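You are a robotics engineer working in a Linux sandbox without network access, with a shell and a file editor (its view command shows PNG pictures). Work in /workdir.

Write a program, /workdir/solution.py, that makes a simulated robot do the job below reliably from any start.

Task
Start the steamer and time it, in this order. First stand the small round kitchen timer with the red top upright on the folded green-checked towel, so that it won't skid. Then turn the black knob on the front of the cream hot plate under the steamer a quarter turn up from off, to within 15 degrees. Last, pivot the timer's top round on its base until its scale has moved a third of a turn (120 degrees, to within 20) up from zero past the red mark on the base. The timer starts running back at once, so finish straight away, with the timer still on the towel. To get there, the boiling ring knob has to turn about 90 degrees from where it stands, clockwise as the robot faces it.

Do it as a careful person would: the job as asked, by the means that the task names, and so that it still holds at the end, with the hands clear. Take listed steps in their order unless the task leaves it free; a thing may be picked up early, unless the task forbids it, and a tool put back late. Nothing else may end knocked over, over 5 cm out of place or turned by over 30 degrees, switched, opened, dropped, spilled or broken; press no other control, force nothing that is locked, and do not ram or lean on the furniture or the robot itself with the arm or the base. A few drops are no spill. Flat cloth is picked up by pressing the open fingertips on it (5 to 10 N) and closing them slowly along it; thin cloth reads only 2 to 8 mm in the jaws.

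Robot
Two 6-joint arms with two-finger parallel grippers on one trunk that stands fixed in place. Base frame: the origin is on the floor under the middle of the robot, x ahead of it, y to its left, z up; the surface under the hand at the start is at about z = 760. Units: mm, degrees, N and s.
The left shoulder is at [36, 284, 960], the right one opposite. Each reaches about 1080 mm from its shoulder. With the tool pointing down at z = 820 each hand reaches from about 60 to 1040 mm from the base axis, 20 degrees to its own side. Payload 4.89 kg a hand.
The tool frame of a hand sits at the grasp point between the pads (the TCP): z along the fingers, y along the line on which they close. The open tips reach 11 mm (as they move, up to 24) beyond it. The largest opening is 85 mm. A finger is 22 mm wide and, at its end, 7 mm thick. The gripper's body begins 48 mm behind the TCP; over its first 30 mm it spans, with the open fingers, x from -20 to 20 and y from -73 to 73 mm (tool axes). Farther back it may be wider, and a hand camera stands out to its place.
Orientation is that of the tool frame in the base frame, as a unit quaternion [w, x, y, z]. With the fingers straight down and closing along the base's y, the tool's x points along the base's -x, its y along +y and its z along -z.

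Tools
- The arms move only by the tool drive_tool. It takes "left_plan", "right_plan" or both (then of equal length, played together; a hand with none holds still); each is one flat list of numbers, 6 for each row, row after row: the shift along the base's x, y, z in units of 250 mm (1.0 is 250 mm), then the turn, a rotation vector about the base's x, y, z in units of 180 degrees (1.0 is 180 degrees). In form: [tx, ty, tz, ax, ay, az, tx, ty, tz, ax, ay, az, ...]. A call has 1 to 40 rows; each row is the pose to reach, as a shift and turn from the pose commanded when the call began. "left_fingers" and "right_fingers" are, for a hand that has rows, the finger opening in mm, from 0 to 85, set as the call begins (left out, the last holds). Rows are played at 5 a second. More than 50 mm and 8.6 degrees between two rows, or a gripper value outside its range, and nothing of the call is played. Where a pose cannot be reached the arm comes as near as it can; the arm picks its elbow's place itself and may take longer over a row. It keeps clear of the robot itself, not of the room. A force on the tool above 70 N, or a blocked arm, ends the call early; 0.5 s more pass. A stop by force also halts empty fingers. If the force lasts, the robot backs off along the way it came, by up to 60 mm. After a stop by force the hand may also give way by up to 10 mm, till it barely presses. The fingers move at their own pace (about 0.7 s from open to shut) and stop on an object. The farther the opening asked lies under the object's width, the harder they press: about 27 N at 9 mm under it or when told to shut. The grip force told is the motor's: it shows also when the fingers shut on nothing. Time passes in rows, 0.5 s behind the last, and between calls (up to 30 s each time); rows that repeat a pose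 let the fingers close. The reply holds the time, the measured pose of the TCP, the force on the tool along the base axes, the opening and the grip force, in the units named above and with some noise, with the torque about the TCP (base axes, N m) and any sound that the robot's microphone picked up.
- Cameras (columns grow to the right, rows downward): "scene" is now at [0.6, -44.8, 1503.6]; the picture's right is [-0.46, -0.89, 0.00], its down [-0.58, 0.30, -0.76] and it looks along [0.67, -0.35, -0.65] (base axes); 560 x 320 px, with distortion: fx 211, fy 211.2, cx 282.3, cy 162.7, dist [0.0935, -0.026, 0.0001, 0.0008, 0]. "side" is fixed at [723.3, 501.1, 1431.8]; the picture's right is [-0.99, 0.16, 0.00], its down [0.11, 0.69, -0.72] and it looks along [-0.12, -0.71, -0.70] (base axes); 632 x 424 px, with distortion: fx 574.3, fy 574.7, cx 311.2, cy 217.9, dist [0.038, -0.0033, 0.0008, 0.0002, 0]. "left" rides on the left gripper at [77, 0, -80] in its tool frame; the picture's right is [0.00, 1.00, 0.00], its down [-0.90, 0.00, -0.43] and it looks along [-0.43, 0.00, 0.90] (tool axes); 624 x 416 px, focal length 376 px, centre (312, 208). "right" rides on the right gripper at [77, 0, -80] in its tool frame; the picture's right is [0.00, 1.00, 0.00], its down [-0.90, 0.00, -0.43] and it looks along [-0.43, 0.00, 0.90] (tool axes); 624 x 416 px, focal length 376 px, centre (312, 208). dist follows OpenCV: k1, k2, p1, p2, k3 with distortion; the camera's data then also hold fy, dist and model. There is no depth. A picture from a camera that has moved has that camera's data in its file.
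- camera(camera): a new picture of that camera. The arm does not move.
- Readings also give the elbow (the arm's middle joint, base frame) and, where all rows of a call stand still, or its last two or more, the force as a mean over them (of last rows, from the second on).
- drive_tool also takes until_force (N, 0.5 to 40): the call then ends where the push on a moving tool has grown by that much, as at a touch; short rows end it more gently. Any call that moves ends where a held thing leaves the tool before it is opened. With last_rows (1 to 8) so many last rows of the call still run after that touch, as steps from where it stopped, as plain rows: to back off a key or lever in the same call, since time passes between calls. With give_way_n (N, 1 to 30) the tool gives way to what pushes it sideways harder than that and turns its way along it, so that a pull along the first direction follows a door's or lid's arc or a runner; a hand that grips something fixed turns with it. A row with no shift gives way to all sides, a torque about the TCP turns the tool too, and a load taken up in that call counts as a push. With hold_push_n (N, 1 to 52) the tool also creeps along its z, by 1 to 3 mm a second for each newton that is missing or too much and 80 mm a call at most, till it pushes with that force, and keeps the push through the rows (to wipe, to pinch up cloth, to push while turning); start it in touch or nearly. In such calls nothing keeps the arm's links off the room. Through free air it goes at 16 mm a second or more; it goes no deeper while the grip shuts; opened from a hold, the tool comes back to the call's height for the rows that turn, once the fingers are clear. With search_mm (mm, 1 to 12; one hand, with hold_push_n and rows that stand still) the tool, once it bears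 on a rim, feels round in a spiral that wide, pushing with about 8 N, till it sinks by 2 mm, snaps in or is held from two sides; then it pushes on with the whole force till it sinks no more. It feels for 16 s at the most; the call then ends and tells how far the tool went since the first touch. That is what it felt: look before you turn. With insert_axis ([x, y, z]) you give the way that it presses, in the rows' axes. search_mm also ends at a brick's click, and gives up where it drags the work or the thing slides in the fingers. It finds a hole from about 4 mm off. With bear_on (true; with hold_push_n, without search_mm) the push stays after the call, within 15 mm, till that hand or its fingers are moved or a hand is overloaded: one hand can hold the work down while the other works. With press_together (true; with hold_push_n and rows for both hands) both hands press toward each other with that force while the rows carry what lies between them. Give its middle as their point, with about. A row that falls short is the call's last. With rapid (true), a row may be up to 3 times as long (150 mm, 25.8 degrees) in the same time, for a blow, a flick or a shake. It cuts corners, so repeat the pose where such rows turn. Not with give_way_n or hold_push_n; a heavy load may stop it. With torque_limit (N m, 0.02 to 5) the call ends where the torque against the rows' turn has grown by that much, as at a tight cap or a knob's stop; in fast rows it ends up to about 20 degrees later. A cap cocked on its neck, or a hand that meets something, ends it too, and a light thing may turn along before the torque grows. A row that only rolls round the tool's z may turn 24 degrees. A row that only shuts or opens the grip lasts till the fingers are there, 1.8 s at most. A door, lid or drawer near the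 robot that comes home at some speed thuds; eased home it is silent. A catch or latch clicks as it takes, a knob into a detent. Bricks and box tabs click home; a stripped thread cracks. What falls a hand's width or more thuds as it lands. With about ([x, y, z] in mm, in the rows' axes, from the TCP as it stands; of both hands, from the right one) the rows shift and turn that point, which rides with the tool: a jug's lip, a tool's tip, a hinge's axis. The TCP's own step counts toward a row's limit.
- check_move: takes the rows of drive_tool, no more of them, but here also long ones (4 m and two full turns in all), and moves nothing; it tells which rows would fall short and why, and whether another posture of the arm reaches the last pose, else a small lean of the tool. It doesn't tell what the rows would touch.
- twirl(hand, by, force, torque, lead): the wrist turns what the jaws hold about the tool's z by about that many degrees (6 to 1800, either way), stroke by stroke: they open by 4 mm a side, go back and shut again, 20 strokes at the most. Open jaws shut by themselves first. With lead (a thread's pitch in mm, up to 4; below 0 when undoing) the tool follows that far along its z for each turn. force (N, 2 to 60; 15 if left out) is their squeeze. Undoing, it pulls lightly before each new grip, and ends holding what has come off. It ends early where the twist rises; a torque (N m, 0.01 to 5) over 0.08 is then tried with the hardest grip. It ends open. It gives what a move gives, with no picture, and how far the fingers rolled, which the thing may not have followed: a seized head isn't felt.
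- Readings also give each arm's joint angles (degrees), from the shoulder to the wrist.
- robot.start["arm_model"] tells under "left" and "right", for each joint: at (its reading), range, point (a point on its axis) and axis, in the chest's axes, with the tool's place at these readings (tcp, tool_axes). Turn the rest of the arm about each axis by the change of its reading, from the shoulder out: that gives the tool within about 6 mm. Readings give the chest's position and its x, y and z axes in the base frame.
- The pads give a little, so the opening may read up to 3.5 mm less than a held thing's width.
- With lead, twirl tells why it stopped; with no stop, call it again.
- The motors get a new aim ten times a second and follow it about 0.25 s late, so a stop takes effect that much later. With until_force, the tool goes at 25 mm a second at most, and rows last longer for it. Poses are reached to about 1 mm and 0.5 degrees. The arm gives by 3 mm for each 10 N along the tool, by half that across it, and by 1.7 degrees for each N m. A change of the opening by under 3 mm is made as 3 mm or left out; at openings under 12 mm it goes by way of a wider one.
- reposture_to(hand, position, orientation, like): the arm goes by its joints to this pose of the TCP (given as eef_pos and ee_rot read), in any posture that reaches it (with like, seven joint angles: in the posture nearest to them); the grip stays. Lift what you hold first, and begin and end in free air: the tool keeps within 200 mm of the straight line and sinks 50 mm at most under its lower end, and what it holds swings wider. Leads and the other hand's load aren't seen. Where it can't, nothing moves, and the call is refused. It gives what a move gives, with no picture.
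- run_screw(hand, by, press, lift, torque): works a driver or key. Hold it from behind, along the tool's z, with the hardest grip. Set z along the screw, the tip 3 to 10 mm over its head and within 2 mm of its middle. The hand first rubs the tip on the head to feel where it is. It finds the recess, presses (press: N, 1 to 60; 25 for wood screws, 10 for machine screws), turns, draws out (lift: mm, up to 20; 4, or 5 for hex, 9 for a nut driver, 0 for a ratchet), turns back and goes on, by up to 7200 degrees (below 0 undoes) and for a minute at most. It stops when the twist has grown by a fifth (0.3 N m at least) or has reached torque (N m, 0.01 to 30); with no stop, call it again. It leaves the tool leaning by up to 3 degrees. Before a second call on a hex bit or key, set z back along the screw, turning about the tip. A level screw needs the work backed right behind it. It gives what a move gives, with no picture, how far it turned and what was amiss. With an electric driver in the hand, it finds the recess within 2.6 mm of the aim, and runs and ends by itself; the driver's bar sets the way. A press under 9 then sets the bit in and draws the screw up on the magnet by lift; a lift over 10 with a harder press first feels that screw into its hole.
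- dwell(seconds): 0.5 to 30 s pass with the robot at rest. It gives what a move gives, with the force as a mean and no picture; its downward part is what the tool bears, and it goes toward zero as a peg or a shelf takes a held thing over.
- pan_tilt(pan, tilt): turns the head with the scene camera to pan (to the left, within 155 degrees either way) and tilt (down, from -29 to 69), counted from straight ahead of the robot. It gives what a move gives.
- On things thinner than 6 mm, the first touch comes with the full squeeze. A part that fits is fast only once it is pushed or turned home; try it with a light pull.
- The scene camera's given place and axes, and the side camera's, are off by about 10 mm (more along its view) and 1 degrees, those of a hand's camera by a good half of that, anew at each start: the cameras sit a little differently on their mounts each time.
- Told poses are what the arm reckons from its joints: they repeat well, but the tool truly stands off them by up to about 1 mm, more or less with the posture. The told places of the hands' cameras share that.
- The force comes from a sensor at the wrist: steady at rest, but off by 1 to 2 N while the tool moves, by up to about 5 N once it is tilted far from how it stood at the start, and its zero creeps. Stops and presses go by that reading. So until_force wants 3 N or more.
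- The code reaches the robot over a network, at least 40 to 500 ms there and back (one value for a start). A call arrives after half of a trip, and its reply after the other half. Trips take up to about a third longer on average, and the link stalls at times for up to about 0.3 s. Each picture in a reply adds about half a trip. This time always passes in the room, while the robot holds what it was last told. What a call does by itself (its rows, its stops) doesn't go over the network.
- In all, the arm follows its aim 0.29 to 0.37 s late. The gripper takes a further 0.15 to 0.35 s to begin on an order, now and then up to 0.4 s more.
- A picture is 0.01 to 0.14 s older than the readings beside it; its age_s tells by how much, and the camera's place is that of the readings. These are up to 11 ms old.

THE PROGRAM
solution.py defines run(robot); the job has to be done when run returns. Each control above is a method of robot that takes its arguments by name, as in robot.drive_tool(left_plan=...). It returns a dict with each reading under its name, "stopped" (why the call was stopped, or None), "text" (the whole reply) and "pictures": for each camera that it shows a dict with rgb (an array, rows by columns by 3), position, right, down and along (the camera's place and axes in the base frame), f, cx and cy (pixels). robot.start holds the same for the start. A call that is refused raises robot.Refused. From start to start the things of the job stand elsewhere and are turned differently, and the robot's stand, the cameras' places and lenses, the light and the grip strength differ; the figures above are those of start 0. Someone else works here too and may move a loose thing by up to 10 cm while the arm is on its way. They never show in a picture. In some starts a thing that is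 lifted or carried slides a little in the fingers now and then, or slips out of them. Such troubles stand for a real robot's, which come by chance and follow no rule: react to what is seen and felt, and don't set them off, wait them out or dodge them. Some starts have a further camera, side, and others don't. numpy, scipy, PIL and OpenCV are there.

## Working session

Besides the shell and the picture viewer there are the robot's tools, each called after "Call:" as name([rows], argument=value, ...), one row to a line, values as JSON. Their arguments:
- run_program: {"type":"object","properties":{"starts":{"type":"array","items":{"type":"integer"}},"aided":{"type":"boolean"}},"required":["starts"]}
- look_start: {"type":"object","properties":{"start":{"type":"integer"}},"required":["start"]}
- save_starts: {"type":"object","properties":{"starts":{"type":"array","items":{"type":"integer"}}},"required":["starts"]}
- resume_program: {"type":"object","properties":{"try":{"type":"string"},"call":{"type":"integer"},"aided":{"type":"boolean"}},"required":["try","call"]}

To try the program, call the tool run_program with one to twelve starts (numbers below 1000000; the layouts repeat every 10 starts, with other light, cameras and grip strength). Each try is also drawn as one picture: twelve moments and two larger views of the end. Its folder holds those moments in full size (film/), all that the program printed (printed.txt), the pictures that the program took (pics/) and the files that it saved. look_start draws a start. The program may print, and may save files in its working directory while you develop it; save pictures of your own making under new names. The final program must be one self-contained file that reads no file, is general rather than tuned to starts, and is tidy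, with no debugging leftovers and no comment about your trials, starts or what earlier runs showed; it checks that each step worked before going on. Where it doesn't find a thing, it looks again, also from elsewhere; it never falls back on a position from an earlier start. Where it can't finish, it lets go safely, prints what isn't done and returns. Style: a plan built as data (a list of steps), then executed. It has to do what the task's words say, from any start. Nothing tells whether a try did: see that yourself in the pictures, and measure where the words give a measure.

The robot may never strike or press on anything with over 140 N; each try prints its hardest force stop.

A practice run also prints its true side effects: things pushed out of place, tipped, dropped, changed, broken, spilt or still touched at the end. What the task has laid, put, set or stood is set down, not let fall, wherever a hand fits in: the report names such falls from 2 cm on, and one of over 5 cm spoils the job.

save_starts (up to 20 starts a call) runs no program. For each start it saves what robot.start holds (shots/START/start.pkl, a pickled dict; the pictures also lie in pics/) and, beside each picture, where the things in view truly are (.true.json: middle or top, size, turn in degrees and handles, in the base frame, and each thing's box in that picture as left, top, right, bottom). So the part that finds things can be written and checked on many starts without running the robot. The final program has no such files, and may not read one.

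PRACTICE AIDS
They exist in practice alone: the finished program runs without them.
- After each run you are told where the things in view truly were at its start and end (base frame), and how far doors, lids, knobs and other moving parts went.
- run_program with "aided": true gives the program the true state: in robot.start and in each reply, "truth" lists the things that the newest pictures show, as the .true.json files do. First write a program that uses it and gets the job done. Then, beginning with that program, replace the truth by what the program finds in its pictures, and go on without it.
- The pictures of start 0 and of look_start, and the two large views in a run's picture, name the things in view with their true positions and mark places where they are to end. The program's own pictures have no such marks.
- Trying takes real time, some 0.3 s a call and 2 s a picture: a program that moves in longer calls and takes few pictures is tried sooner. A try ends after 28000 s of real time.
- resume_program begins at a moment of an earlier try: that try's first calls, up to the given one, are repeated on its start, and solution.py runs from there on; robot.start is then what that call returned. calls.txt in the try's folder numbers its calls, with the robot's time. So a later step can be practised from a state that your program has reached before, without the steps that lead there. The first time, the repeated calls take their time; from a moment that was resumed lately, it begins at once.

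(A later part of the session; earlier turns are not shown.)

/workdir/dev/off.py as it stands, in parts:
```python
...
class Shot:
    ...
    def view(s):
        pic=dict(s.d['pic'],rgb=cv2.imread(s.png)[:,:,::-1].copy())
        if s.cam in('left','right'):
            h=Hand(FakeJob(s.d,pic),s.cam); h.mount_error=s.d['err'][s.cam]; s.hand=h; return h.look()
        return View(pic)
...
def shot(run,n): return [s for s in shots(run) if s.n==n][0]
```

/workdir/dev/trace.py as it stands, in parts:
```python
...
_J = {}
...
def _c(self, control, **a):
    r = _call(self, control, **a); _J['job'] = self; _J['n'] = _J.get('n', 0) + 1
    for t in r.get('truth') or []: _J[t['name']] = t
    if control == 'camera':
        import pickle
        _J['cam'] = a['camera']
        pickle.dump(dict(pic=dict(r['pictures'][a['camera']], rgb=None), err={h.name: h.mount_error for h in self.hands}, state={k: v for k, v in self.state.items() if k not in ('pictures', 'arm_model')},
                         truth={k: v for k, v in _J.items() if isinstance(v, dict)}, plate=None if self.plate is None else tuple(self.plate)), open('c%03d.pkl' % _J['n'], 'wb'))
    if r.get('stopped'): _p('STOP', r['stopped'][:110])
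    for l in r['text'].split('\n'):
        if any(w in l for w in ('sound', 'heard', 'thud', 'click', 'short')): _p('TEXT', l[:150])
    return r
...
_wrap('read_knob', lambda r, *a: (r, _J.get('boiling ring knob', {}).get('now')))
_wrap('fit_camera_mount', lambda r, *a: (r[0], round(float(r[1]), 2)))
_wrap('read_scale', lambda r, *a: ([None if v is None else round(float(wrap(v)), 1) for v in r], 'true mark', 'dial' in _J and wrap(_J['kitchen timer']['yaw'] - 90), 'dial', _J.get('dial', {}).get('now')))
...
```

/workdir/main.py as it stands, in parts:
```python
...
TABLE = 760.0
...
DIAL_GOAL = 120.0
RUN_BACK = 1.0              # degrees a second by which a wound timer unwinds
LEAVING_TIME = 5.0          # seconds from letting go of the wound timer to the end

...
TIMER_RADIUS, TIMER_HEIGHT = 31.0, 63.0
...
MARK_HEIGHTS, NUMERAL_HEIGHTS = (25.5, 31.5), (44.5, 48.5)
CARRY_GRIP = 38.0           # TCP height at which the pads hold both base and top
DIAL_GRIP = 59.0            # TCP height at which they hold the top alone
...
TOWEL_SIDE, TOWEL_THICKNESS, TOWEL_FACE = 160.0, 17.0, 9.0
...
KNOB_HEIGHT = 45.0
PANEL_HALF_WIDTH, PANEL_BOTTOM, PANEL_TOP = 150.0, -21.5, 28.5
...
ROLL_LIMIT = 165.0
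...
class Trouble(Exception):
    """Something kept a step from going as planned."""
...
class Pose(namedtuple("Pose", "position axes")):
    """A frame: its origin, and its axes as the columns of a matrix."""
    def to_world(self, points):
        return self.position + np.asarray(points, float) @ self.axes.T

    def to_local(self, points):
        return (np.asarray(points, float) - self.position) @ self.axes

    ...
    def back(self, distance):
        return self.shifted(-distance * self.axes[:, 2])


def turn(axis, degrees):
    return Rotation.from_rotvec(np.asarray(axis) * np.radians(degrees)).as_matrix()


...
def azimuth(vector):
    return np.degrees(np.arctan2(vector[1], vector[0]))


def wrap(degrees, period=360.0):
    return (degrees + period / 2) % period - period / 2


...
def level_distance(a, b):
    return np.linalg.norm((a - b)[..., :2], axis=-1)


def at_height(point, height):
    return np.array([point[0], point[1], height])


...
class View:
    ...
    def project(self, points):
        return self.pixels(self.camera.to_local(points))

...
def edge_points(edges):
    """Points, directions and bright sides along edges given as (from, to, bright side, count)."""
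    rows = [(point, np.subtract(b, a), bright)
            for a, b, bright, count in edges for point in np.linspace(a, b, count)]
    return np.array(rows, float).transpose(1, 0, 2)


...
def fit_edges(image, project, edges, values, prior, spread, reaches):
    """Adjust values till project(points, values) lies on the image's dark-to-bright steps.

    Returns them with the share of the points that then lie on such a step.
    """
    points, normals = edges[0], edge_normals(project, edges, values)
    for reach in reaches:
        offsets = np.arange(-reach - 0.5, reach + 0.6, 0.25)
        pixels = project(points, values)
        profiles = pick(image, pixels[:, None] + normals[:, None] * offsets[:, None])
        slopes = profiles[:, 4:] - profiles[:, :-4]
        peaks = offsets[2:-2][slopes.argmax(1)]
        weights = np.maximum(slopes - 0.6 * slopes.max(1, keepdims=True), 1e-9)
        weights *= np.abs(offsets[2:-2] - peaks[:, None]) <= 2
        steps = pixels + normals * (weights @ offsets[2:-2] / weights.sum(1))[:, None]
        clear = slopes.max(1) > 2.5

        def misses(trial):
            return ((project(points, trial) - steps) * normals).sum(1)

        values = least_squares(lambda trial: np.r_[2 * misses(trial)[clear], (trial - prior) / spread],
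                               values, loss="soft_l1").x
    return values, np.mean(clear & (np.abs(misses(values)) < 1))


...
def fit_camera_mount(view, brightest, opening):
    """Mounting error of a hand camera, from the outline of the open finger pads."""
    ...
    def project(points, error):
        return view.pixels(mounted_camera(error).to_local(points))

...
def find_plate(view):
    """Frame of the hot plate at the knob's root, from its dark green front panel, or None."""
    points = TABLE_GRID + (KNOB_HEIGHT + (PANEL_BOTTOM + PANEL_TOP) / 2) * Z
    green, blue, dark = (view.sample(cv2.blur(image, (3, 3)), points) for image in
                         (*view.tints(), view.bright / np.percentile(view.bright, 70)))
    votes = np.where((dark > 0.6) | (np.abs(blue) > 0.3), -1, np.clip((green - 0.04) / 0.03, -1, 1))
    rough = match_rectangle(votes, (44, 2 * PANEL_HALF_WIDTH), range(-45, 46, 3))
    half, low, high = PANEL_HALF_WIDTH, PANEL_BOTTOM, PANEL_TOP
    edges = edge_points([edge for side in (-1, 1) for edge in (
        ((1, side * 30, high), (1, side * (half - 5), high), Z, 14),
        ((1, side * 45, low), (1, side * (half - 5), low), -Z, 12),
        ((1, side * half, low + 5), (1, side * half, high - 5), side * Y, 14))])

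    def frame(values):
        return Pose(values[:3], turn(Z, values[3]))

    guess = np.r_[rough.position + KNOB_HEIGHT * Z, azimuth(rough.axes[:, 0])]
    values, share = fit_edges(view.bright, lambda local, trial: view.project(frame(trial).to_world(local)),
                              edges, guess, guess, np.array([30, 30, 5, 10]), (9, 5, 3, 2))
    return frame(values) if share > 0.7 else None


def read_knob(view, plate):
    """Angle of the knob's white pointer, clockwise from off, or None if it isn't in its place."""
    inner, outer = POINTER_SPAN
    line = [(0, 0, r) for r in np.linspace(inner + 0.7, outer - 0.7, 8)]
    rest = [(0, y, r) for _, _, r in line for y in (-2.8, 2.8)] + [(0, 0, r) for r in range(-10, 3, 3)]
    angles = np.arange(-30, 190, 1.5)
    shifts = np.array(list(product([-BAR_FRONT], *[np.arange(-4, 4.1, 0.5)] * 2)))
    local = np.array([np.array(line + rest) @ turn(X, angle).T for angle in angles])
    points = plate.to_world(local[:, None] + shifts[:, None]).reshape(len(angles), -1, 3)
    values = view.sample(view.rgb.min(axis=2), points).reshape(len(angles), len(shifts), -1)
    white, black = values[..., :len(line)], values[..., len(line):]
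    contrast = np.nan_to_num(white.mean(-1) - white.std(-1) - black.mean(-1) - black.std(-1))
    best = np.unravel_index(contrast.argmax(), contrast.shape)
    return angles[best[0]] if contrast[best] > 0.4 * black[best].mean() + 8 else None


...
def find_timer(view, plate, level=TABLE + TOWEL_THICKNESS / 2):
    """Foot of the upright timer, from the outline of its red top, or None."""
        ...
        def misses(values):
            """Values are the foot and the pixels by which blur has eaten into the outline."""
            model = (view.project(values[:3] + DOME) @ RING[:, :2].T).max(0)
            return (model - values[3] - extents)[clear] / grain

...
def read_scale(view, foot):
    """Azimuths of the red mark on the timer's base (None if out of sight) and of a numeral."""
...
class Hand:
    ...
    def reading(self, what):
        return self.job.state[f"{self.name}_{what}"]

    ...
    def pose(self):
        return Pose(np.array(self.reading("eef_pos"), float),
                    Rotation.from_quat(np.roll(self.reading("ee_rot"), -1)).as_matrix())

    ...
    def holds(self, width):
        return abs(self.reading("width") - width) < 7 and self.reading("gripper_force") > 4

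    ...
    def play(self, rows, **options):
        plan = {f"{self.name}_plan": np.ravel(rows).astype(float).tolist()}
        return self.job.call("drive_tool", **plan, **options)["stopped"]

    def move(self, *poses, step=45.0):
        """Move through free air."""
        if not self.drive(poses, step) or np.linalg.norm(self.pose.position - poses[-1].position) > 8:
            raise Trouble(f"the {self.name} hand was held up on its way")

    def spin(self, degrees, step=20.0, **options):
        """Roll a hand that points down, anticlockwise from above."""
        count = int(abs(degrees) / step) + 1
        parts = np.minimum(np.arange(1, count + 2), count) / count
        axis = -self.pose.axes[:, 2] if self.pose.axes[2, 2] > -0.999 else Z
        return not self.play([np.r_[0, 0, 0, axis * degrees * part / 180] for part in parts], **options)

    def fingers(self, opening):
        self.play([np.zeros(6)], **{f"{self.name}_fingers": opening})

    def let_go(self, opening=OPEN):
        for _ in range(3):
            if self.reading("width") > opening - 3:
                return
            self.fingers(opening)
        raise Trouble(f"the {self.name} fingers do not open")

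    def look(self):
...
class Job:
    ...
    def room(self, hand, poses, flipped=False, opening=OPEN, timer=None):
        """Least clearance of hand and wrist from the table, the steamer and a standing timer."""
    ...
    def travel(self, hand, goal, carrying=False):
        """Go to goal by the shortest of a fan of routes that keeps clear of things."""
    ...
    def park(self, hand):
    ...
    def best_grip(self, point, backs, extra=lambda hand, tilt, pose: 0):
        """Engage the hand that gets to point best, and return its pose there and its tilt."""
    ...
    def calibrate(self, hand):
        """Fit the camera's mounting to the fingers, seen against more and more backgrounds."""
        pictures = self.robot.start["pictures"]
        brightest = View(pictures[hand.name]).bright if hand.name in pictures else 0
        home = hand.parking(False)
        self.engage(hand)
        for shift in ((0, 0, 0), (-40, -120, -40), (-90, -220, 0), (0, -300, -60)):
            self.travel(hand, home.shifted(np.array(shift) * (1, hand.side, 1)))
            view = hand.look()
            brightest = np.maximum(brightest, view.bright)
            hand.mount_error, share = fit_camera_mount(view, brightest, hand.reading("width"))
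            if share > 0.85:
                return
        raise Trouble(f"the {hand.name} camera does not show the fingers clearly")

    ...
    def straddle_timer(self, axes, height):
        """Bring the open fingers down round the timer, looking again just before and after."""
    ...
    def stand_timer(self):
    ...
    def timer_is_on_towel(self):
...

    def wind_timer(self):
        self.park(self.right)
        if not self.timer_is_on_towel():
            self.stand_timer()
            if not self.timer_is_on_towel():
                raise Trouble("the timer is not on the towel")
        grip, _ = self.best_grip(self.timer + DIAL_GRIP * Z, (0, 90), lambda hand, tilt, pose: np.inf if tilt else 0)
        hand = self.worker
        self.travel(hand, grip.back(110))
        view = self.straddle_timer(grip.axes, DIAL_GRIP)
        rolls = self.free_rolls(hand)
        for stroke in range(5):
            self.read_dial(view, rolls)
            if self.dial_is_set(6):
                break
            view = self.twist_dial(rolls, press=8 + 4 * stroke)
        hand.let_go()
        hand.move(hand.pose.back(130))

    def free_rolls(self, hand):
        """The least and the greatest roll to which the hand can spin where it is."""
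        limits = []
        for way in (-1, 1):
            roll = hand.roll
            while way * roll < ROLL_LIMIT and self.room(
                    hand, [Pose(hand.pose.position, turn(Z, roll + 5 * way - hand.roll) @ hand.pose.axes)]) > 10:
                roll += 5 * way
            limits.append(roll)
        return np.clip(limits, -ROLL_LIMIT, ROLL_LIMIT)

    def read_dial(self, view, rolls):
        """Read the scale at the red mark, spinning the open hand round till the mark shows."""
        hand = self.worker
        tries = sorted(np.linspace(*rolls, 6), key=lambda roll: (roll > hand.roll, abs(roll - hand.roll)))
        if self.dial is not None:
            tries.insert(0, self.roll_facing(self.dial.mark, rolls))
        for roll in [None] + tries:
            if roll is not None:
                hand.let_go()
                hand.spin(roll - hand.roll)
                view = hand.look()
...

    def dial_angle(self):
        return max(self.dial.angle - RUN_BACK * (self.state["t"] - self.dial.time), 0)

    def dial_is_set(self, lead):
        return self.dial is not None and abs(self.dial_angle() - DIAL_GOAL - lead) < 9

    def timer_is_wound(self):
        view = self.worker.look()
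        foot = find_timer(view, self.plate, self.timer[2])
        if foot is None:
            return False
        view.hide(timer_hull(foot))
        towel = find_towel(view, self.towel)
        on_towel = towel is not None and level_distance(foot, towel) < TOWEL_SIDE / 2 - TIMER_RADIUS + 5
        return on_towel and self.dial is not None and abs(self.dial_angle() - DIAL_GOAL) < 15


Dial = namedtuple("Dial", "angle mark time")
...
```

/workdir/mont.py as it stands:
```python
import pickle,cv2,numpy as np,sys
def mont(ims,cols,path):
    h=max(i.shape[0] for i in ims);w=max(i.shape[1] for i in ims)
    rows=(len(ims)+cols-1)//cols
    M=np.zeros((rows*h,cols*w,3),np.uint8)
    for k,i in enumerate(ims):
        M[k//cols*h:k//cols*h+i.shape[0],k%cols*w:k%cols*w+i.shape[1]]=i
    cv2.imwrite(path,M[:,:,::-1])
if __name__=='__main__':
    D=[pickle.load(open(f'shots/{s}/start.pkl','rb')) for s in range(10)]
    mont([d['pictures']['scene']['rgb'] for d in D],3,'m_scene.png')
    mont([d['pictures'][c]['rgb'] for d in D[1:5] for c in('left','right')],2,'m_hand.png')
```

View /workdir/runs/010_start5/film.png

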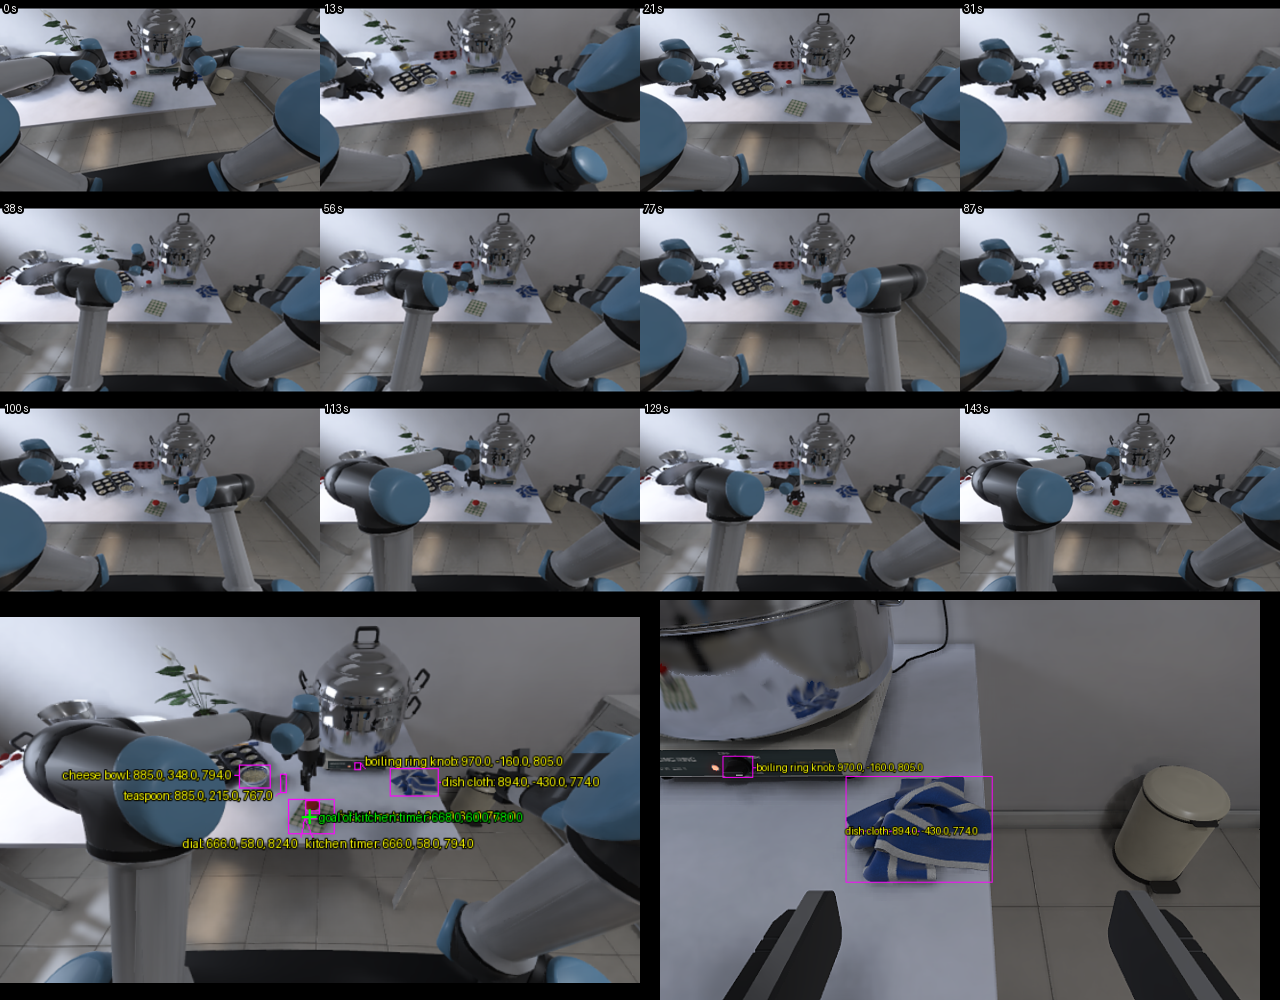

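```bash
cd /workdir && cat > t.py <<'EOF'
from dev.off import *
from mont import mont
ims=[]
for run,n in (('runs/010_start0',8),('runs/010_start0',38),('runs/010_start0',41),('runs/010_start0',66),('runs/010_start5',38),('runs/010_start5',49)):
    s=shot(run,n); v=s.view(); im=np.clip(v.rgb*1.5,0,255).astype(np.uint8).copy()
    piv=np.array(s.truth['boiling ring knob']['pivot'])
    c=[(1,y,z) for y in(-150,150) for z in(PANEL_BOTTOM,PANEL_TOP)]+[(-24,0,0),(0,0,0)]
    for p in v.project(piv+c): cv2.circle(im,(int(p[0]),int(p[1])),2,(0,255,255),-1)
    r=find_plate(v)
    if r:
      for p in v.project(r.to_world(c)): cv2.circle(im,(int(p[0]),int(p[1])),2,(255,0,0),-1)
    ims.append(im)
mont(ims,2,'m.png')
EOF
python3 t.py
```

```text
(no output)
```

View /workdir/m.png

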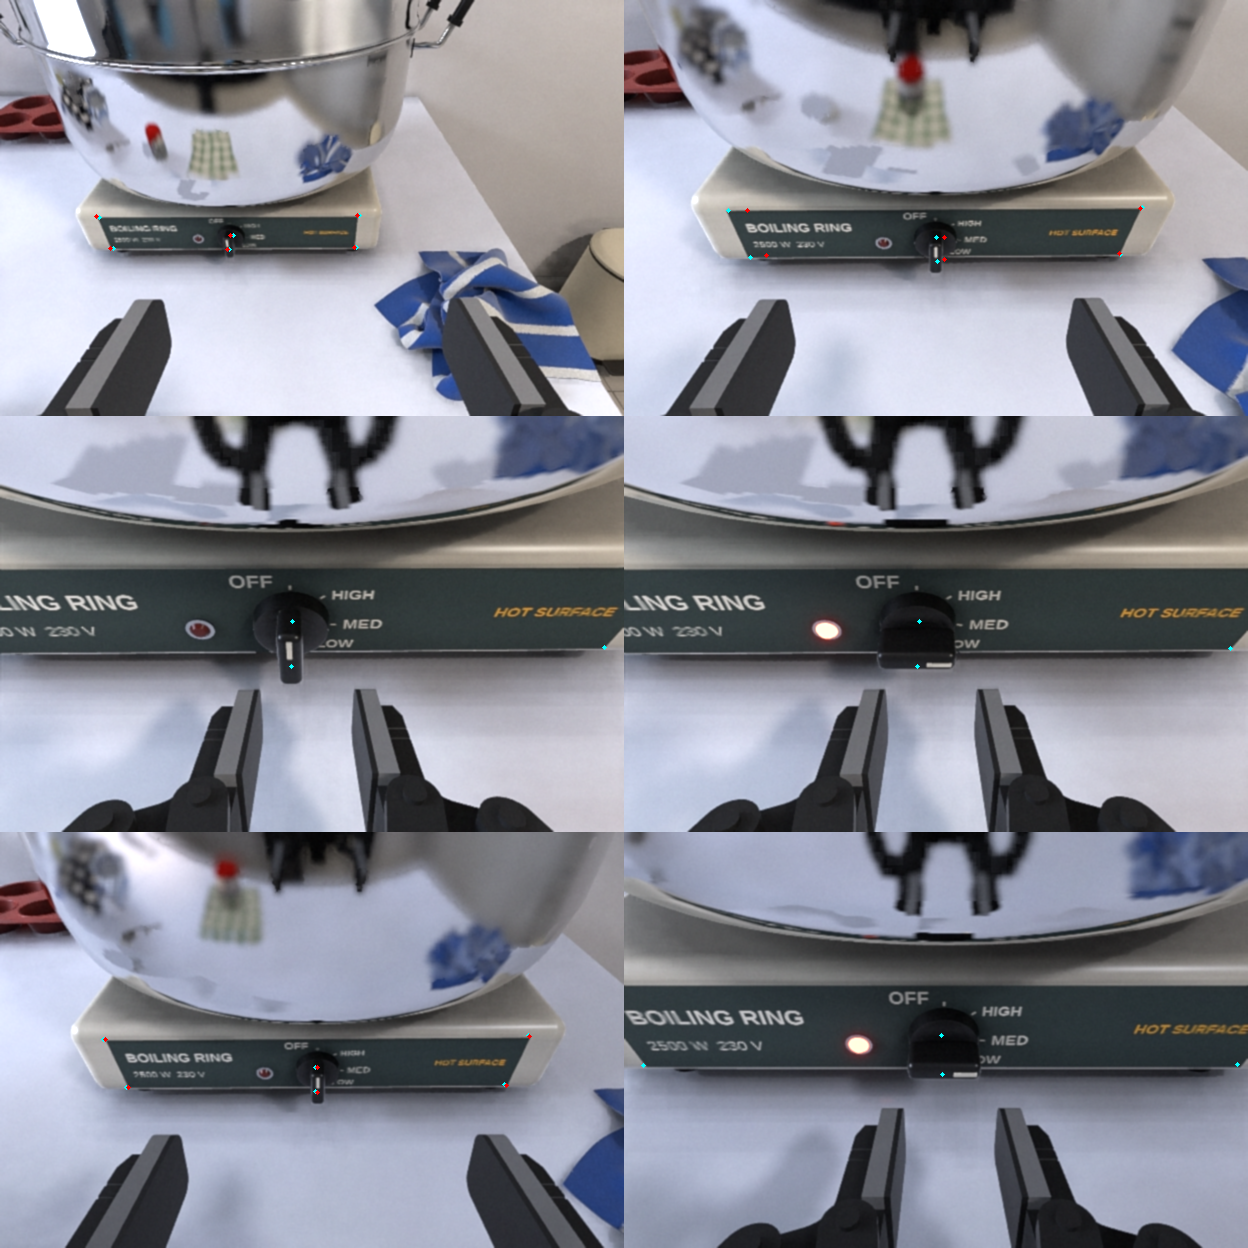

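```bash
cd /workdir && python3 - <<'EOF'
s=open('main.py').read()
s=s.replace('''    Returns them with the share of the points that then lie on such a step.''','''    Returns them, and for each point whether it then lies on such a step.''')
s=s.replace('''    return values, np.mean(clear & (np.abs(misses(values)) < 1))''','''    return values, clear & (np.abs(misses(values)) < 1)''')
old=s[s.index('''    half, low, high = PANEL_HALF_WIDTH'''):s.index('def read_knob')]
new='''    half, low, high = PANEL_HALF_WIDTH, PANEL_BOTTOM, PANEL_TOP
    outline = [edge for side in (-1, 1) for edge in (
        ((1, side * 30, high), (1, side * (half - 5), high), Z, 14),
        ((1, side * 45, low), (1, side * (half - 5), low), -Z, 14),
        ((1, side * half, low + 5), (1, side * half, high - 5), side * Y, 14))]

    def frame(values):
        return Pose(values[:3], turn(Z, values[3]))

    guess = np.r_[rough.position + KNOB_HEIGHT * Z, azimuth(rough.axes[:, 0])]
    grain = view.focal[0] / max(view.camera.to_local(guess[:3])[2], 150)
    unlettered = cv2.morphologyEx(view.bright, cv2.MORPH_OPEN, np.ones((1, 2 * int(5 * grain) + 1), np.uint8))
    values, fits = fit_edges(unlettered, lambda local, trial: view.project(frame(trial).to_world(local)),
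                             edge_points(outline), guess, guess, np.array([30, 30, 5, 10]),
                             (int(14 * grain), 5, 3, 2))
    shares = fits.reshape(len(outline), -1).mean(1)
    sound = shares.mean() > 0.7 and shares[2::3].min() > 0.6 and abs(values[2] - guess[2]) < 7
    return frame(values) if sound else None


'''
s=s.replace(old,new)
s=s.replace('''            hand.mount_error, share = fit_camera_mount(view, brightest, hand.reading("width"))
            if share > 0.85:''','''            hand.mount_error, fits = fit_camera_mount(view, brightest, hand.reading("width"))
            if fits.mean() > 0.85:''')
open('main.py','w').write(s)
s=open('dev/trace.py').read()
s=s.replace("round(float(r[1]), 2)","round(float(r[1].mean()), 2)").replace("r['stopped'][:110]","r['stopped'][:400]")
s=s.replace("    if r.get('stopped')","    open('log.txt', 'a').write('--- %d %s %s\\n%s\\n' % (_J['n'], control, {k: (np.round(np.reshape(v, (-1, 6))[-1] * [250, 250, 250, 180, 180, 180], 1) if k.endswith('plan') else v) for k, v in a.items()}, r['text']))\n    if r.get('stopped')")
open('dev/trace.py','w').write(s)
EOF
cat > t.py <<'EOF'
from dev.off import *
for run,n in (('runs/010_start0',8),('runs/010_start0',38),('runs/010_start0',48),('runs/010_start0',63),('runs/010_start5',38),('runs/010_start5',8)):
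    s=shot(run,n); v=s.view()
    piv=np.array(s.truth['boiling ring knob']['pivot'])
    r=find_plate(v); print(r and r.position-piv)
EOF
python3 t.py; cat main.py dev/trace.py > solution.py
```

```text
[-0.8  2.9  1.2]
[-0.6  2.   0.5]
[-0.8  1.9  0.6]
[-0.7  1.9  0.7]
[-0.3 -1.2 -0.5]
[ 1.  -1.8 -1.9]
```

Call:
run_program(starts=[0,1,2,3,4,6], aided=true)

```text
start 0: the program ran to its end; ended at 171 s after 86 calls; force stops 0; side effects: none; picture: runs/011_start0/film.png
truly, at the start (base frame, mm): kitchen timer middle [665.0, 81.0, 777.0], turned 26.0 degrees; folded tea towel middle [607.0, -107.0, 768.0], turned -96.0 degrees; boiling ring knob middle [870.0, -160.0, 805.0], turned to 0.0 degrees (shut 0.0, open 165.0); dial middle [665.0, 81.0, 808.0], turned to 0.0 degrees (shut 0.0, open 355.0); dish cloth middle [794.0, -429.0, 774.0], its own corners [[708.0, -464.0, 761.0], [808.0, -326.0, 762.0], [894.0, -397.0, 761.0], [718.0, -528.0, 762.0]], 33% lying open; cheese bowl middle [785.0, 348.0, 794.0], turned -50.0 degrees; teaspoon middle [785.0, 215.0, 767.0], turned 7.0 degrees; lower steamer tray middle [1060.0, -160.0, 1090.0], turned -90.0 degrees
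truly, at the end (base frame, mm): kitchen timer middle [607.0, -109.0, 794.0], turned 5.0 degrees; folded tea towel middle [607.0, -107.0, 768.0], turned -96.0 degrees; boiling ring knob middle [870.0, -160.0, 805.0], turned to 89.8 degrees (shut 0.0, open 165.0); dial middle [607.0, -109.0, 824.0], turned to 123.1 degrees (shut 0.0, open 355.0); dish cloth middle [794.0, -429.0, 774.0], its own corners [[708.0, -464.0, 761.0], [808.0, -326.0, 762.0], [894.0, -397.0, 761.0], [718.0, -528.0, 762.0]], 33% lying open; teaspoon middle [785.0, 215.0, 767.0], turned 7.0 degrees
truly, parts that move: boiling ring knob turns from 0 (shut) to 165 (open) degrees: 0 at the start, 0 to 89.8 on the way, 89.8 at the end; dial turns from 0 (shut) to 355 (open) degrees: 0 at the start, 0 to 126.7 on the way, 123.1 at the end
The timer stands on the towel and runs, and the hot plate is on.

start 1: the program ran to its end; ended at 132 s after 72 calls; force stops 0; side effects: none; picture: runs/011_start1/film.png
truly, at the start (base frame, mm): kitchen timer middle [793.0, 84.0, 777.0], turned 118.0 degrees; folded tea towel middle [619.0, -186.0, 768.0], turned -156.0 degrees; boiling ring knob middle [920.0, -160.0, 805.0], turned to 0.0 degrees (shut 0.0, open 165.0); dial middle [793.0, 84.0, 808.0], turned to 0.0 degrees (shut 0.0, open 355.0); cheese bowl middle [835.0, 348.0, 794.0], turned -50.0 degrees; teaspoon middle [835.0, 215.0, 767.0], turned 7.0 degrees; dish cloth middle [844.0, -429.0, 774.0], its own corners [[758.0, -464.0, 761.0], [858.0, -326.0, 762.0], [944.0, -397.0, 761.0], [768.0, -528.0, 762.0]], 33% lying open
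truly, at the end (base frame, mm): kitchen timer middle [619.0, -185.0, 794.0], turned 93.0 degrees; folded tea towel middle [619.0, -186.0, 768.0], turned -156.0 degrees; boiling ring knob middle [920.0, -160.0, 805.0], turned to 89.2 degrees (shut 0.0, open 165.0); dial middle [619.0, -185.0, 824.0], turned to 119.0 degrees (shut 0.0, open 355.0); dish cloth middle [844.0, -429.0, 774.0], its own corners [[758.0, -464.0, 761.0], [858.0, -326.0, 762.0], [944.0, -397.0, 761.0], [768.0, -528.0, 762.0]], 33% lying open
truly, parts that move: boiling ring knob turns from 0 (shut) to 165 (open) degrees: 0 at the start, 0 to 89.2 on the way, 89.2 at the end; dial turns from 0 (shut) to 355 (open) degrees: 0 at the start, 0 to 122.4 on the way, 119 at the end
The timer stands on the towel and runs, and the hot plate is on.

start 2: the program ran to its end; ended at 135 s after 68 calls; force stops 0; side effects: none; picture: runs/011_start2/film.png
truly, at the start (base frame, mm): kitchen timer middle [606.0, 111.0, 777.0], turned -83.0 degrees; folded tea towel middle [563.0, -151.0, 768.0], turned 124.0 degrees; boiling ring knob middle [870.0, -160.0, 805.0], turned to 0.0 degrees (shut 0.0, open 165.0); dial middle [606.0, 111.0, 808.0], turned to 0.0 degrees (shut 0.0, open 355.0); teaspoon middle [785.0, 215.0, 767.0], turned 7.0 degrees; cheese bowl middle [785.0, 348.0, 794.0], turned -50.0 degrees; dish cloth middle [794.0, -429.0, 774.0], its own corners [[708.0, -464.0, 761.0], [808.0, -326.0, 762.0], [894.0, -397.0, 761.0], [718.0, -528.0, 762.0]], 33% lying open
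truly, at the end (base frame, mm): kitchen timer middle [567.0, -152.0, 794.0], turned -105.0 degrees; folded tea towel middle [563.0, -151.0, 768.0], turned 124.0 degrees; boiling ring knob middle [870.0, -160.0, 805.0], turned to 90.2 degrees (shut 0.0, open 165.0); dial middle [567.0, -152.0, 824.0], turned to 119.9 degrees (shut 0.0, open 355.0); dish cloth middle [794.0, -429.0, 774.0], its own corners [[708.0, -464.0, 761.0], [808.0, -326.0, 762.0], [894.0, -397.0, 761.0], [718.0, -528.0, 762.0]], 33% lying open
truly, parts that move: boiling ring knob turns from 0 (shut) to 165 (open) degrees: 0 at the start, 0 to 90.2 on the way, 90.2 at the end; dial turns from 0 (shut) to 355 (open) degrees: 0 at the start, 0 to 123.4 on the way, 119.9 at the end
The timer stands on the towel and runs, and the hot plate is on.

start 3: the program ran to its end; ended at 134 s after 68 calls; force stops 0; side effects: none; picture: runs/011_start3/film.png
truly, at the start (base frame, mm): kitchen timer middle [709.0, 191.0, 777.0], turned -81.0 degrees; folded tea towel middle [617.0, 33.0, 768.0], turned 121.0 degrees; boiling ring knob middle [920.0, -160.0, 805.0], turned to 0.0 degrees (shut 0.0, open 165.0); dial middle [709.0, 191.0, 808.0], turned to 0.0 degrees (shut 0.0, open 355.0); dish cloth middle [844.0, -429.0, 774.0], its own corners [[758.0, -464.0, 761.0], [858.0, -326.0, 762.0], [944.0, -397.0, 761.0], [768.0, -528.0, 762.0]], 33% lying open; cheese bowl middle [835.0, 348.0, 794.0], turned -50.0 degrees; teaspoon middle [835.0, 215.0, 767.0], turned 7.0 degrees; lower steamer tray middle [1110.0, -160.0, 1090.0], turned -90.0 degrees; steamer pot middle [1110.0, -160.0, 961.0], turned -90.0 degrees
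truly, at the end (base frame, mm): kitchen timer middle [618.0, 31.0, 794.0], turned -97.0 degrees; folded tea towel middle [617.0, 33.0, 768.0], turned 121.0 degrees; boiling ring knob middle [920.0, -160.0, 805.0], turned to 90.5 degrees (shut 0.0, open 165.0); dial middle [618.0, 31.0, 824.0], turned to 120.1 degrees (shut 0.0, open 355.0); teaspoon middle [835.0, 215.0, 767.0], turned 7.0 degrees; dish cloth middle [844.0, -429.0, 774.0], its own corners [[758.0, -464.0, 761.0], [858.0, -326.0, 762.0], [944.0, -397.0, 761.0], [768.0, -528.0, 762.0]], 33% lying open; cheese bowl middle [835.0, 348.0, 794.0], turned -50.0 degrees
truly, parts that move: boiling ring knob turns from 0 (shut) to 165 (open) degrees: 0 at the start, 0 to 90.5 on the way, 90.5 at the end; dial turns from 0 (shut) to 355 (open) degrees: 0 at the start, 0 to 123.9 on the way, 120.1 at the end
The timer stands on the towel and runs, and the hot plate is on.

start 4: the program ran to its end; ended at 117 s after 68 calls; force stops 0; side effects: none; picture: runs/011_start4/film.png
truly, at the start (base frame, mm): kitchen timer middle [614.0, 247.0, 777.0], turned -103.0 degrees; folded tea towel middle [598.0, -47.0, 768.0], turned -1.0 degrees; boiling ring knob middle [920.0, -160.0, 805.0], turned to 0.0 degrees (shut 0.0, open 165.0); dial middle [614.0, 247.0, 808.0], turned to 0.0 degrees (shut 0.0, open 355.0); cheese bowl middle [835.0, 348.0, 794.0], turned -50.0 degrees; teaspoon middle [835.0, 215.0, 767.0], turned 7.0 degrees; dish cloth middle [844.0, -429.0, 774.0], its own corners [[758.0, -464.0, 761.0], [858.0, -326.0, 762.0], [944.0, -397.0, 761.0], [768.0, -528.0, 762.0]], 33% lying open
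truly, at the end (base frame, mm): kitchen timer middle [594.0, -48.0, 794.0], turned -130.0 degrees; folded tea towel middle [598.0, -47.0, 768.0], turned -1.0 degrees; boiling ring knob middle [920.0, -160.0, 805.0], turned to 89.5 degrees (shut 0.0, open 165.0); dial middle [594.0, -48.0, 824.0], turned to 121.9 degrees (shut 0.0, open 355.0); dish cloth middle [844.0, -429.0, 774.0], its own corners [[758.0, -464.0, 761.0], [858.0, -326.0, 762.0], [944.0, -397.0, 761.0], [768.0, -528.0, 762.0]], 33% lying open; teaspoon middle [835.0, 215.0, 767.0], turned 7.0 degrees
truly, parts that move: boiling ring knob turns from 0 (shut) to 165 (open) degrees: 0 at the start, 0 to 89.5 on the way, 89.5 at the end; dial turns from 0 (shut) to 355 (open) degrees: 0 at the start, 0 to 124.6 on the way, 121.9 at the end
The timer stands on the towel and runs, and the hot plate is on.

start 6: the program ran to its end; ended at 147 s after 88 calls; force stops 0; side effects: none; picture: runs/011_start6/film.png
truly, at the start (base frame, mm): kitchen timer middle [701.0, 159.0, 777.0], turned 45.0 degrees; folded tea towel middle [651.0, -56.0, 768.0], turned 13.0 degrees; boiling ring knob middle [970.0, -160.0, 805.0], turned to 0.0 degrees (shut 0.0, open 165.0); dial middle [701.0, 159.0, 808.0], turned to 0.0 degrees (shut 0.0, open 355.0); cheese bowl middle [885.0, 348.0, 794.0], turned -50.0 degrees; teaspoon middle [885.0, 215.0, 767.0], turned 7.0 degrees; dish cloth middle [894.0, -430.0, 774.0], its own corners [[808.0, -464.0, 761.0], [908.0, -326.0, 762.0], [994.0, -397.0, 761.0], [818.0, -528.0, 762.0]], 33% lying open; part-topped muffin tin middle [940.0, 598.0, 776.0], turned 127.0 degrees; fully topped muffin tin middle [1052.0, 448.0, 776.0], turned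 127.0 degrees
truly, at the end (base frame, mm): kitchen timer middle [650.0, -56.0, 794.0], turned 21.0 degrees; folded tea towel middle [651.0, -56.0, 768.0], turned 13.0 degrees; boiling ring knob middle [970.0, -160.0, 805.0], turned to 90.6 degrees (shut 0.0, open 165.0); dial middle [650.0, -56.0, 824.0], turned to 123.3 degrees (shut 0.0, open 355.0); dish cloth middle [894.0, -430.0, 774.0], its own corners [[808.0, -464.0, 761.0], [908.0, -326.0, 762.0], [994.0, -397.0, 761.0], [818.0, -528.0, 762.0]], 33% lying open; teaspoon middle [885.0, 215.0, 767.0], turned 7.0 degrees
truly, parts that move: boiling ring knob turns from 0 (shut) to 165 (open) degrees: 0 at the start, 0 to 90.6 on the way, 90.6 at the end; dial turns from 0 (shut) to 355 (open) degrees: 0 at the start, 0 to 126.2 on the way, 123.3 at the end
The timer stands on the towel and runs, and the hot plate is on.
```

```bash
cd /workdir && for s in 0 6; do echo == $s; awk '/read_knob/{f=1} f' runs/011_start$s/trace.txt | grep -v "find_timer\|best_grip" | cut -c1-200; done; grep -h STOP runs/011_start*/trace.txt | cut -c1-400 | sort | uniq | head -8; grep -h "find_plate\|fit_cam" runs/011_start*/trace.txt
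```

```text
== 0
[41 84s] read_knob right (np.float64(-3.0), 0.0)
[44 92s] fingers ('right', (8.0,), 11.9, 15.4, [-2.2, -6.6, 2.5], [840.9, -163.0, 811.9])
[46 98s] fingers ('right', (30,), 29.9, 0.0, [-1.9, -3.8, 2.6], [840.8, -161.1, 811.8])
[47 100s] twist_knob ((10, 18), np.float64(-3.0))
[49 104s] read_knob right (np.float64(93.0), 89.8)
[51 109s] fingers ('right', (85.0,), 85.3, 0.0, [-1.8, -3.4, 2.3], [798.1, -168.3, 915.5])
[55 118s] find_towel left [ 606. -108.  760.] err [-1. -1.  0.]
[60 127s] read_scale left ([None, 159.6], 'true mark', -80.0, 'dial', 0.0)
[62 130s] read_scale left ([None, 154.8], 'true mark', -80.0, 'dial', 0.0)
[64 132s] read_scale left ([None, 39.7], 'true mark', -80.0, 'dial', 0.0)
[66 135s] read_scale left ([None, -18.8], 'true mark', -80.0, 'dial', 0.0)
[68 139s] read_scale left ([None, 160.5], 'true mark', -80.0, 'dial', 0.0)
[70 142s] read_scale left ([-81.4, -139.7], 'true mark', -80.0, 'dial', 0.0)
[70 142s] read_dial [ -1.7 -81.4 141.7]
[72 147s] fingers ('left', (0,), 61.5, 26.7, [0.0, 0.0, 0.5], [606.7, -107.5, 838.4])
[75 153s] twist_dial (array([125. , -81.4, 153.1]), [1.3, -2.2, 7.1], [606.9, -109.0, 838.8])
[75 153s] read_scale left ([None, -145.7], 'true mark', -84.0, 'dial', 121.1)
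[76 156s] fingers ('left', (85.0,), 84.7, 0.1, [0.1, -0.3, 0.1], [606.9, -109.0, 838.8])
[78 158s] read_scale left ([-84.4, -81.1], 'true mark', -85.0, 'dial', 117.2)
[78 158s] read_dial [116.6 -84.4 158.1]
[80 162s] fingers ('left', (0,), 61.5, 27.0, [0.1, -0.1, 0.7], [606.5, -107.5, 834.9])
[83 166s] twist_dial (array([125. , -84.4, 166. ]), [-2.8, 2.3, 12.3], [606.9, -107.5, 834.9])
[83 166s] read_scale left ([-84.5, -90.8], 'true mark', -85.0, 'dial', 126.7)
[83 166s] read_dial [126.3 -84.5 166. ]
[84 169s] fingers ('left', (85.0,), 84.7, 0.1, [-0.2, 0.1, 0.2], [607.0, -107.5, 834.9])
[86 171s] find_towel left [ 606. -104.  760.] err [-1.  3.  0.]
== 6
[41 71s] read_knob right (np.float64(1.5), 0.0)
[44 77s] fingers ('right', (8.0,), 9.6, 20.6, [-0.9, 2.2, -0.6], [940.0, -160.0, 811.2])
[46 83s] fingers ('right', (30,), 29.4, 0.0, [-0.7, 2.3, -1.2], [942.4, -159.7, 811.3])
[47 85s] twist_knob ((0, 18), np.float64(1.5))
[49 88s] read_knob right (np.float64(91.5), 90.6)
[51 92s] fingers ('right', (85.0,), 84.9, 0.1, [-0.5, 2.0, -1.6], [897.7, -160.0, 915.0])
[55 102s] find_towel left [650. -56. 760.] err [-1.  0.  0.]
[60 109s] read_scale left ([None, 177.5], 'true mark', -63.0, 'dial', 0.1)
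[62 111s] read_scale left ([None, 163.2], 'true mark', -63.0, 'dial', 0.1)
[64 113s] read_scale left ([None, 56.9], 'true mark', -63.0, 'dial', 0.1)
[66 115s] read_scale left ([None, -3.3], 'true mark', -63.0, 'dial', 0.1)
[68 118s] read_scale left ([None, 177.9], 'true mark', -63.0, 'dial', 0.1)
[70 120s] read_scale left ([None, -121.5], 'true mark', -63.0, 'dial', 0.1)
[72 122s] read_scale left ([-62.7, -62.4], 'true mark', -63.0, 'dial', 0.1)
[72 122s] read_dial [ -0.3 -62.7 122.2]
[74 126s] fingers ('left', (0,), 62.0, 31.7, [-0.1, 0.1, 0.0], [650.2, -55.4, 837.8])
[77 132s] twist_dial (array([125.1, -62.7, 131.9]), [1.7, -2.3, 7.2], [650.8, -56.7, 837.8])
[77 132s] read_scale left ([None, -130.1], 'true mark', -68.0, 'dial', 119.6)
[78 134s] fingers ('left', (85.0,), 84.9, 0.0, [0.3, -0.2, -0.1], [650.8, -56.8, 837.7])
[80 136s] read_scale left ([-68.6, -64.5], 'true mark', -68.0, 'dial', 116.0)
[80 136s] read_dial [115.9 -68.6 136.5]
[82 140s] fingers ('left', (0,), 62.0, 31.6, [-0.2, 0.1, 0.0], [650.2, -55.4, 833.9])
[85 143s] twist_dial (array([125.1, -68.6, 143.2]), [-2.6, 2.2, 12.2], [650.4, -55.3, 833.9])
[85 143s] read_scale left ([-68.6, -74.0], 'true mark', -69.0, 'dial', 126.2)
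[85 143s] read_dial [125.4 -68.6 143.2]
[86 146s] fingers ('left', (85.0,), 84.9, 0.1, [0.5, -0.1, 0.3], [650.4, -55.3, 833.9])
[88 147s] find_towel left [654. -56. 760.] err [3. 0. 0.]
[31 51s] STOP stopped in row 1 (left hand): the force on the tool changed by as much as was asked; the commanded pose now lies on the row's line, as far along as the tool got
[31 54s] STOP stopped in row 1 (left hand): the force on the tool changed by as much as was asked; the commanded pose now lies on the row's line, as far along as the tool got
[31 56s] STOP stopped in row 1 (left hand): the force on the tool changed by as much as was asked; the commanded pose now lies on the row's line, as far along as the tool got
[31 59s] STOP stopped in row 1 (left hand): the force on the tool changed by as much as was asked; the commanded pose now lies on the row's line, as far along as the tool got
[31 64s] STOP stopped in row 1 (left hand): the force on the tool changed by as much as was asked; the commanded pose now lies on the row's line, as far along as the tool got
[3 6s] fit_camera_mount left (array([ 0.8,  1.9, -2.1,  0.4, -0.3,  0.1]), 1.0)
[5 9s] fit_camera_mount right (array([3.8, 0.7, 0.9, 0.2, 0.5, 0.3]), 0.97)
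[8 16s] find_plate right ('[ 878.4 -157.4  806. ] err [-0.6  2.6  1. ]', -0.2)
[38 78s] find_plate right ('[ 878.3 -158.1  805.6] err [-0.7  1.9  0.6]', -0.2)
[3 5s] fit_camera_mount left (array([-1.4,  2.1,  1.8,  0.3, -0.7, -0.5]), 1.0)
[5 7s] fit_camera_mount right (array([-5.9, -2.3, 11.2, -0.5,  0.2,  0.5]), 0.92)
[8 14s] find_plate right ('[ 928.3 -155.3  805.5] err [-0.7  4.7  0.5]', -0.1)
[38 70s] find_plate right ('[ 929.1 -157.1  804. ] err [ 0.1  2.9 -1. ]', -0.2)
[3 5s] fit_camera_mount left (array([ 6.5,  2.4, -2.5,  0.2, -0.4, -0.1]), 1.0)
[5 8s] fit_camera_mount right (array([ 1.8,  0.1, -0.4,  0.3, -0. ,  0.2]), 1.0)
[8 15s] find_plate right ('[ 878.5 -159.4  804.6] err [-0.5  0.6 -0.4]', -0.1)
[38 73s] find_plate right ('[ 878.3 -159.6  804.8] err [-0.7  0.4 -0.2]', -0.1)
[3 6s] fit_camera_mount left (array([  1. ,  -7.5, -10.7,   0.3,  -0.1,   0. ]), 1.0)
[5 8s] fit_camera_mount right (array([-5.6, -3.6, -6.2,  0.3, -0.2,  0. ]), 1.0)
[8 16s] find_plate right ('[ 933.6 -161.3  806.3] err [ 4.6 -1.3  1.3]', 0.1)
[38 72s] find_plate right ('[ 930.7 -161.6  805.8] err [ 1.7 -1.6  0.8]', 0.0)
[3 5s] fit_camera_mount left (array([  0.9,  -2.9, -10.6,   0.3,   0.4,   0. ]), 1.0)
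[5 7s] fit_camera_mount right (array([-0.8, -2.3, -2. ,  0.7,  0. , -0.3]), 1.0)
[8 14s] find_plate right ('[ 931.8 -159.8  805.5] err [2.8 0.2 0.5]', 0.1)
[38 63s] find_plate right ('[ 929.4 -160.   805.1] err [0.4 0.  0.1]', -0.1)
[3 5s] fit_camera_mount left (array([-9.8, -1.9,  3.7, -0.1, -0.1, -0.2]), 1.0)
[5 8s] fit_camera_mount right (array([-0.8,  0.2,  2.9,  0.1, -0.2,  0.1]), 1.0)
[8 15s] find_plate right ('[ 979.9 -159.6  805.8] err [0.9 0.4 0.8]', 0.0)
[38 67s] find_plate right ('[ 979.1 -160.2  805.3] err [ 0.1 -0.2  0.3]', -0.0)
```

```bash
cd /workdir && python3 - <<'EOF'
s=open('main.py').read()
old=s[s.index('    def wind_timer(self):'):s.index('    def dial_angle(self):')]
new='''    def wind_timer(self):
        self.park(self.right)
        if not self.timer_is_on_towel():
            self.stand_timer()
            if not self.timer_is_on_towel():
                raise Trouble("the timer is not on the towel")
        grip, _ = self.best_grip(self.timer + DIAL_GRIP * Z, (0, 90), lambda hand, tilt, pose: np.inf if tilt else 0)
        hand = self.worker
        self.travel(hand, grip.back(110))
        view = self.straddle_timer(grip.axes, DIAL_GRIP)
        rolls = self.free_rolls(hand)
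        self.read_dial(view, rolls, twisted=False)
        for press in (8, 12, 16, 20):
            if abs(self.dial_need()) < 8:
                break
            self.twist_dial(rolls, press)
            self.read_dial(hand.look(), rolls, twisted=True)
        hand.let_go()
        hand.move(hand.pose.back(130))

    def free_rolls(self, hand):
        """The least and the greatest roll to which the hand can spin where it is."""
        limits = []
        for way in (-1, 1):
            roll = hand.roll
            while way * roll < ROLL_LIMIT and self.room(
                    hand, [Pose(hand.pose.position, turn(Z, roll + 5 * way - hand.roll) @ hand.pose.axes)]) > 10:
                roll += 5 * way
            limits.append(roll)
        return np.clip(limits, -ROLL_LIMIT, ROLL_LIMIT)

    def read_dial(self, view, rolls, twisted):
        """Read the scale at the red mark, spinning the open hand round till the mark shows.

        The numerals give the angle to within their spacing; how far the top has been turned,
        less how far the base has followed it, tells which numeral is which.
        """
        hand = self.worker
        tries = sorted(np.linspace(*rolls, 6), key=lambda roll: (roll > hand.roll, abs(roll - hand.roll)))
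        if self.dial is not None:
            tries.insert(0, self.roll_facing(self.dial.mark, *rolls))
        for roll in [None] + tries:
            if roll is not None:
                hand.let_go()
                hand.spin(roll - hand.roll)
                view = hand.look()
            foot = find_timer(view, self.plate, self.timer[2])
            if foot is None or level_distance(foot, hand.pose.position) > 7:
                raise Trouble("the timer is not between the fingers")
            self.timer = at_height(foot, TABLE + TOWEL_THICKNESS)
            mark, numeral = read_scale(view, foot)
            if mark is not None:
                expected = self.dial_angle() + (wrap(mark - self.dial.mark) if twisted else 0)
                angle = expected + wrap(mark - numeral - expected, NUMERAL_SPACING)
                self.dial = Dial(angle, mark, self.state["t"])
                return
        raise Trouble("the red mark on the timer is not to be seen")

    def roll_facing(self, mark, low, high):
        """The roll between low and high that brings the camera nearest to this azimuth."""
        now = azimuth(self.worker.pose.axes[:, 0]) - self.worker.roll
        return min(np.linspace(low, high, 100), key=lambda roll: abs(wrap(now + roll - mark)))

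    def twist_dial(self, rolls, press):
        """Turn the top towards the goal, pressing the base onto the towel; keep hold of it."""
        hand = self.worker
        low, high = rolls
        need = self.dial_need()
        if not (hand.holds(2 * TIMER_RADIUS) and low <= hand.roll - need <= high):
            hand.let_go()
            end = self.roll_facing(self.dial.mark, low - min(need, 0), high - max(need, 0))
            hand.spin(np.clip(end + need, low, high) - hand.roll)
            hand.move(Pose(self.timer + DIAL_GRIP * Z, hand.pose.axes))
            hand.fingers(0)
            if not hand.holds(2 * TIMER_RADIUS):
                raise Trouble("the fingers did not close on the timer's top")
        angle, start = self.dial_angle(), hand.roll
        end = np.clip(start - self.dial_need(), low, high)
        hand.play(np.zeros((4, 6)), hold_push_n=press)
        hand.spin(end - start, step=8, hold_push_n=press)
        self.dial = Dial(angle + start - hand.roll, self.dial.mark, self.state["t"])

'''
s=s.replace(old,new)
old=s[s.index('    def dial_angle(self):'):s.index('    def timer_is_wound(self):')]
new='''    def dial_angle(self):
        if self.dial is None:
            return 0.0
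        return max(self.dial.angle - RUN_BACK * (self.state["t"] - self.dial.time), 0)

    def dial_need(self):
        """How far the top has yet to turn, allowing for its running back while the hand leaves."""
        return DIAL_GOAL + RUN_BACK * LEAVING_TIME - self.dial_angle()

'''
s=s.replace(old,new)
s=s.replace("on_towel and self.dial is not None and abs","on_towel and abs")
s=s.replace("LEAVING_TIME = 5.0 ","LEAVING_TIME = 7.0 ")
s=s.replace("CARRY_GRIP = 38.0 ","NUMERAL_SPACING = 60.0\nCARRY_GRIP = 38.0 ")
open('main.py','w').write(s)
EOF
cat main.py dev/trace.py > solution.py; python3 -c "import solution"
```

```text
(no output)
```

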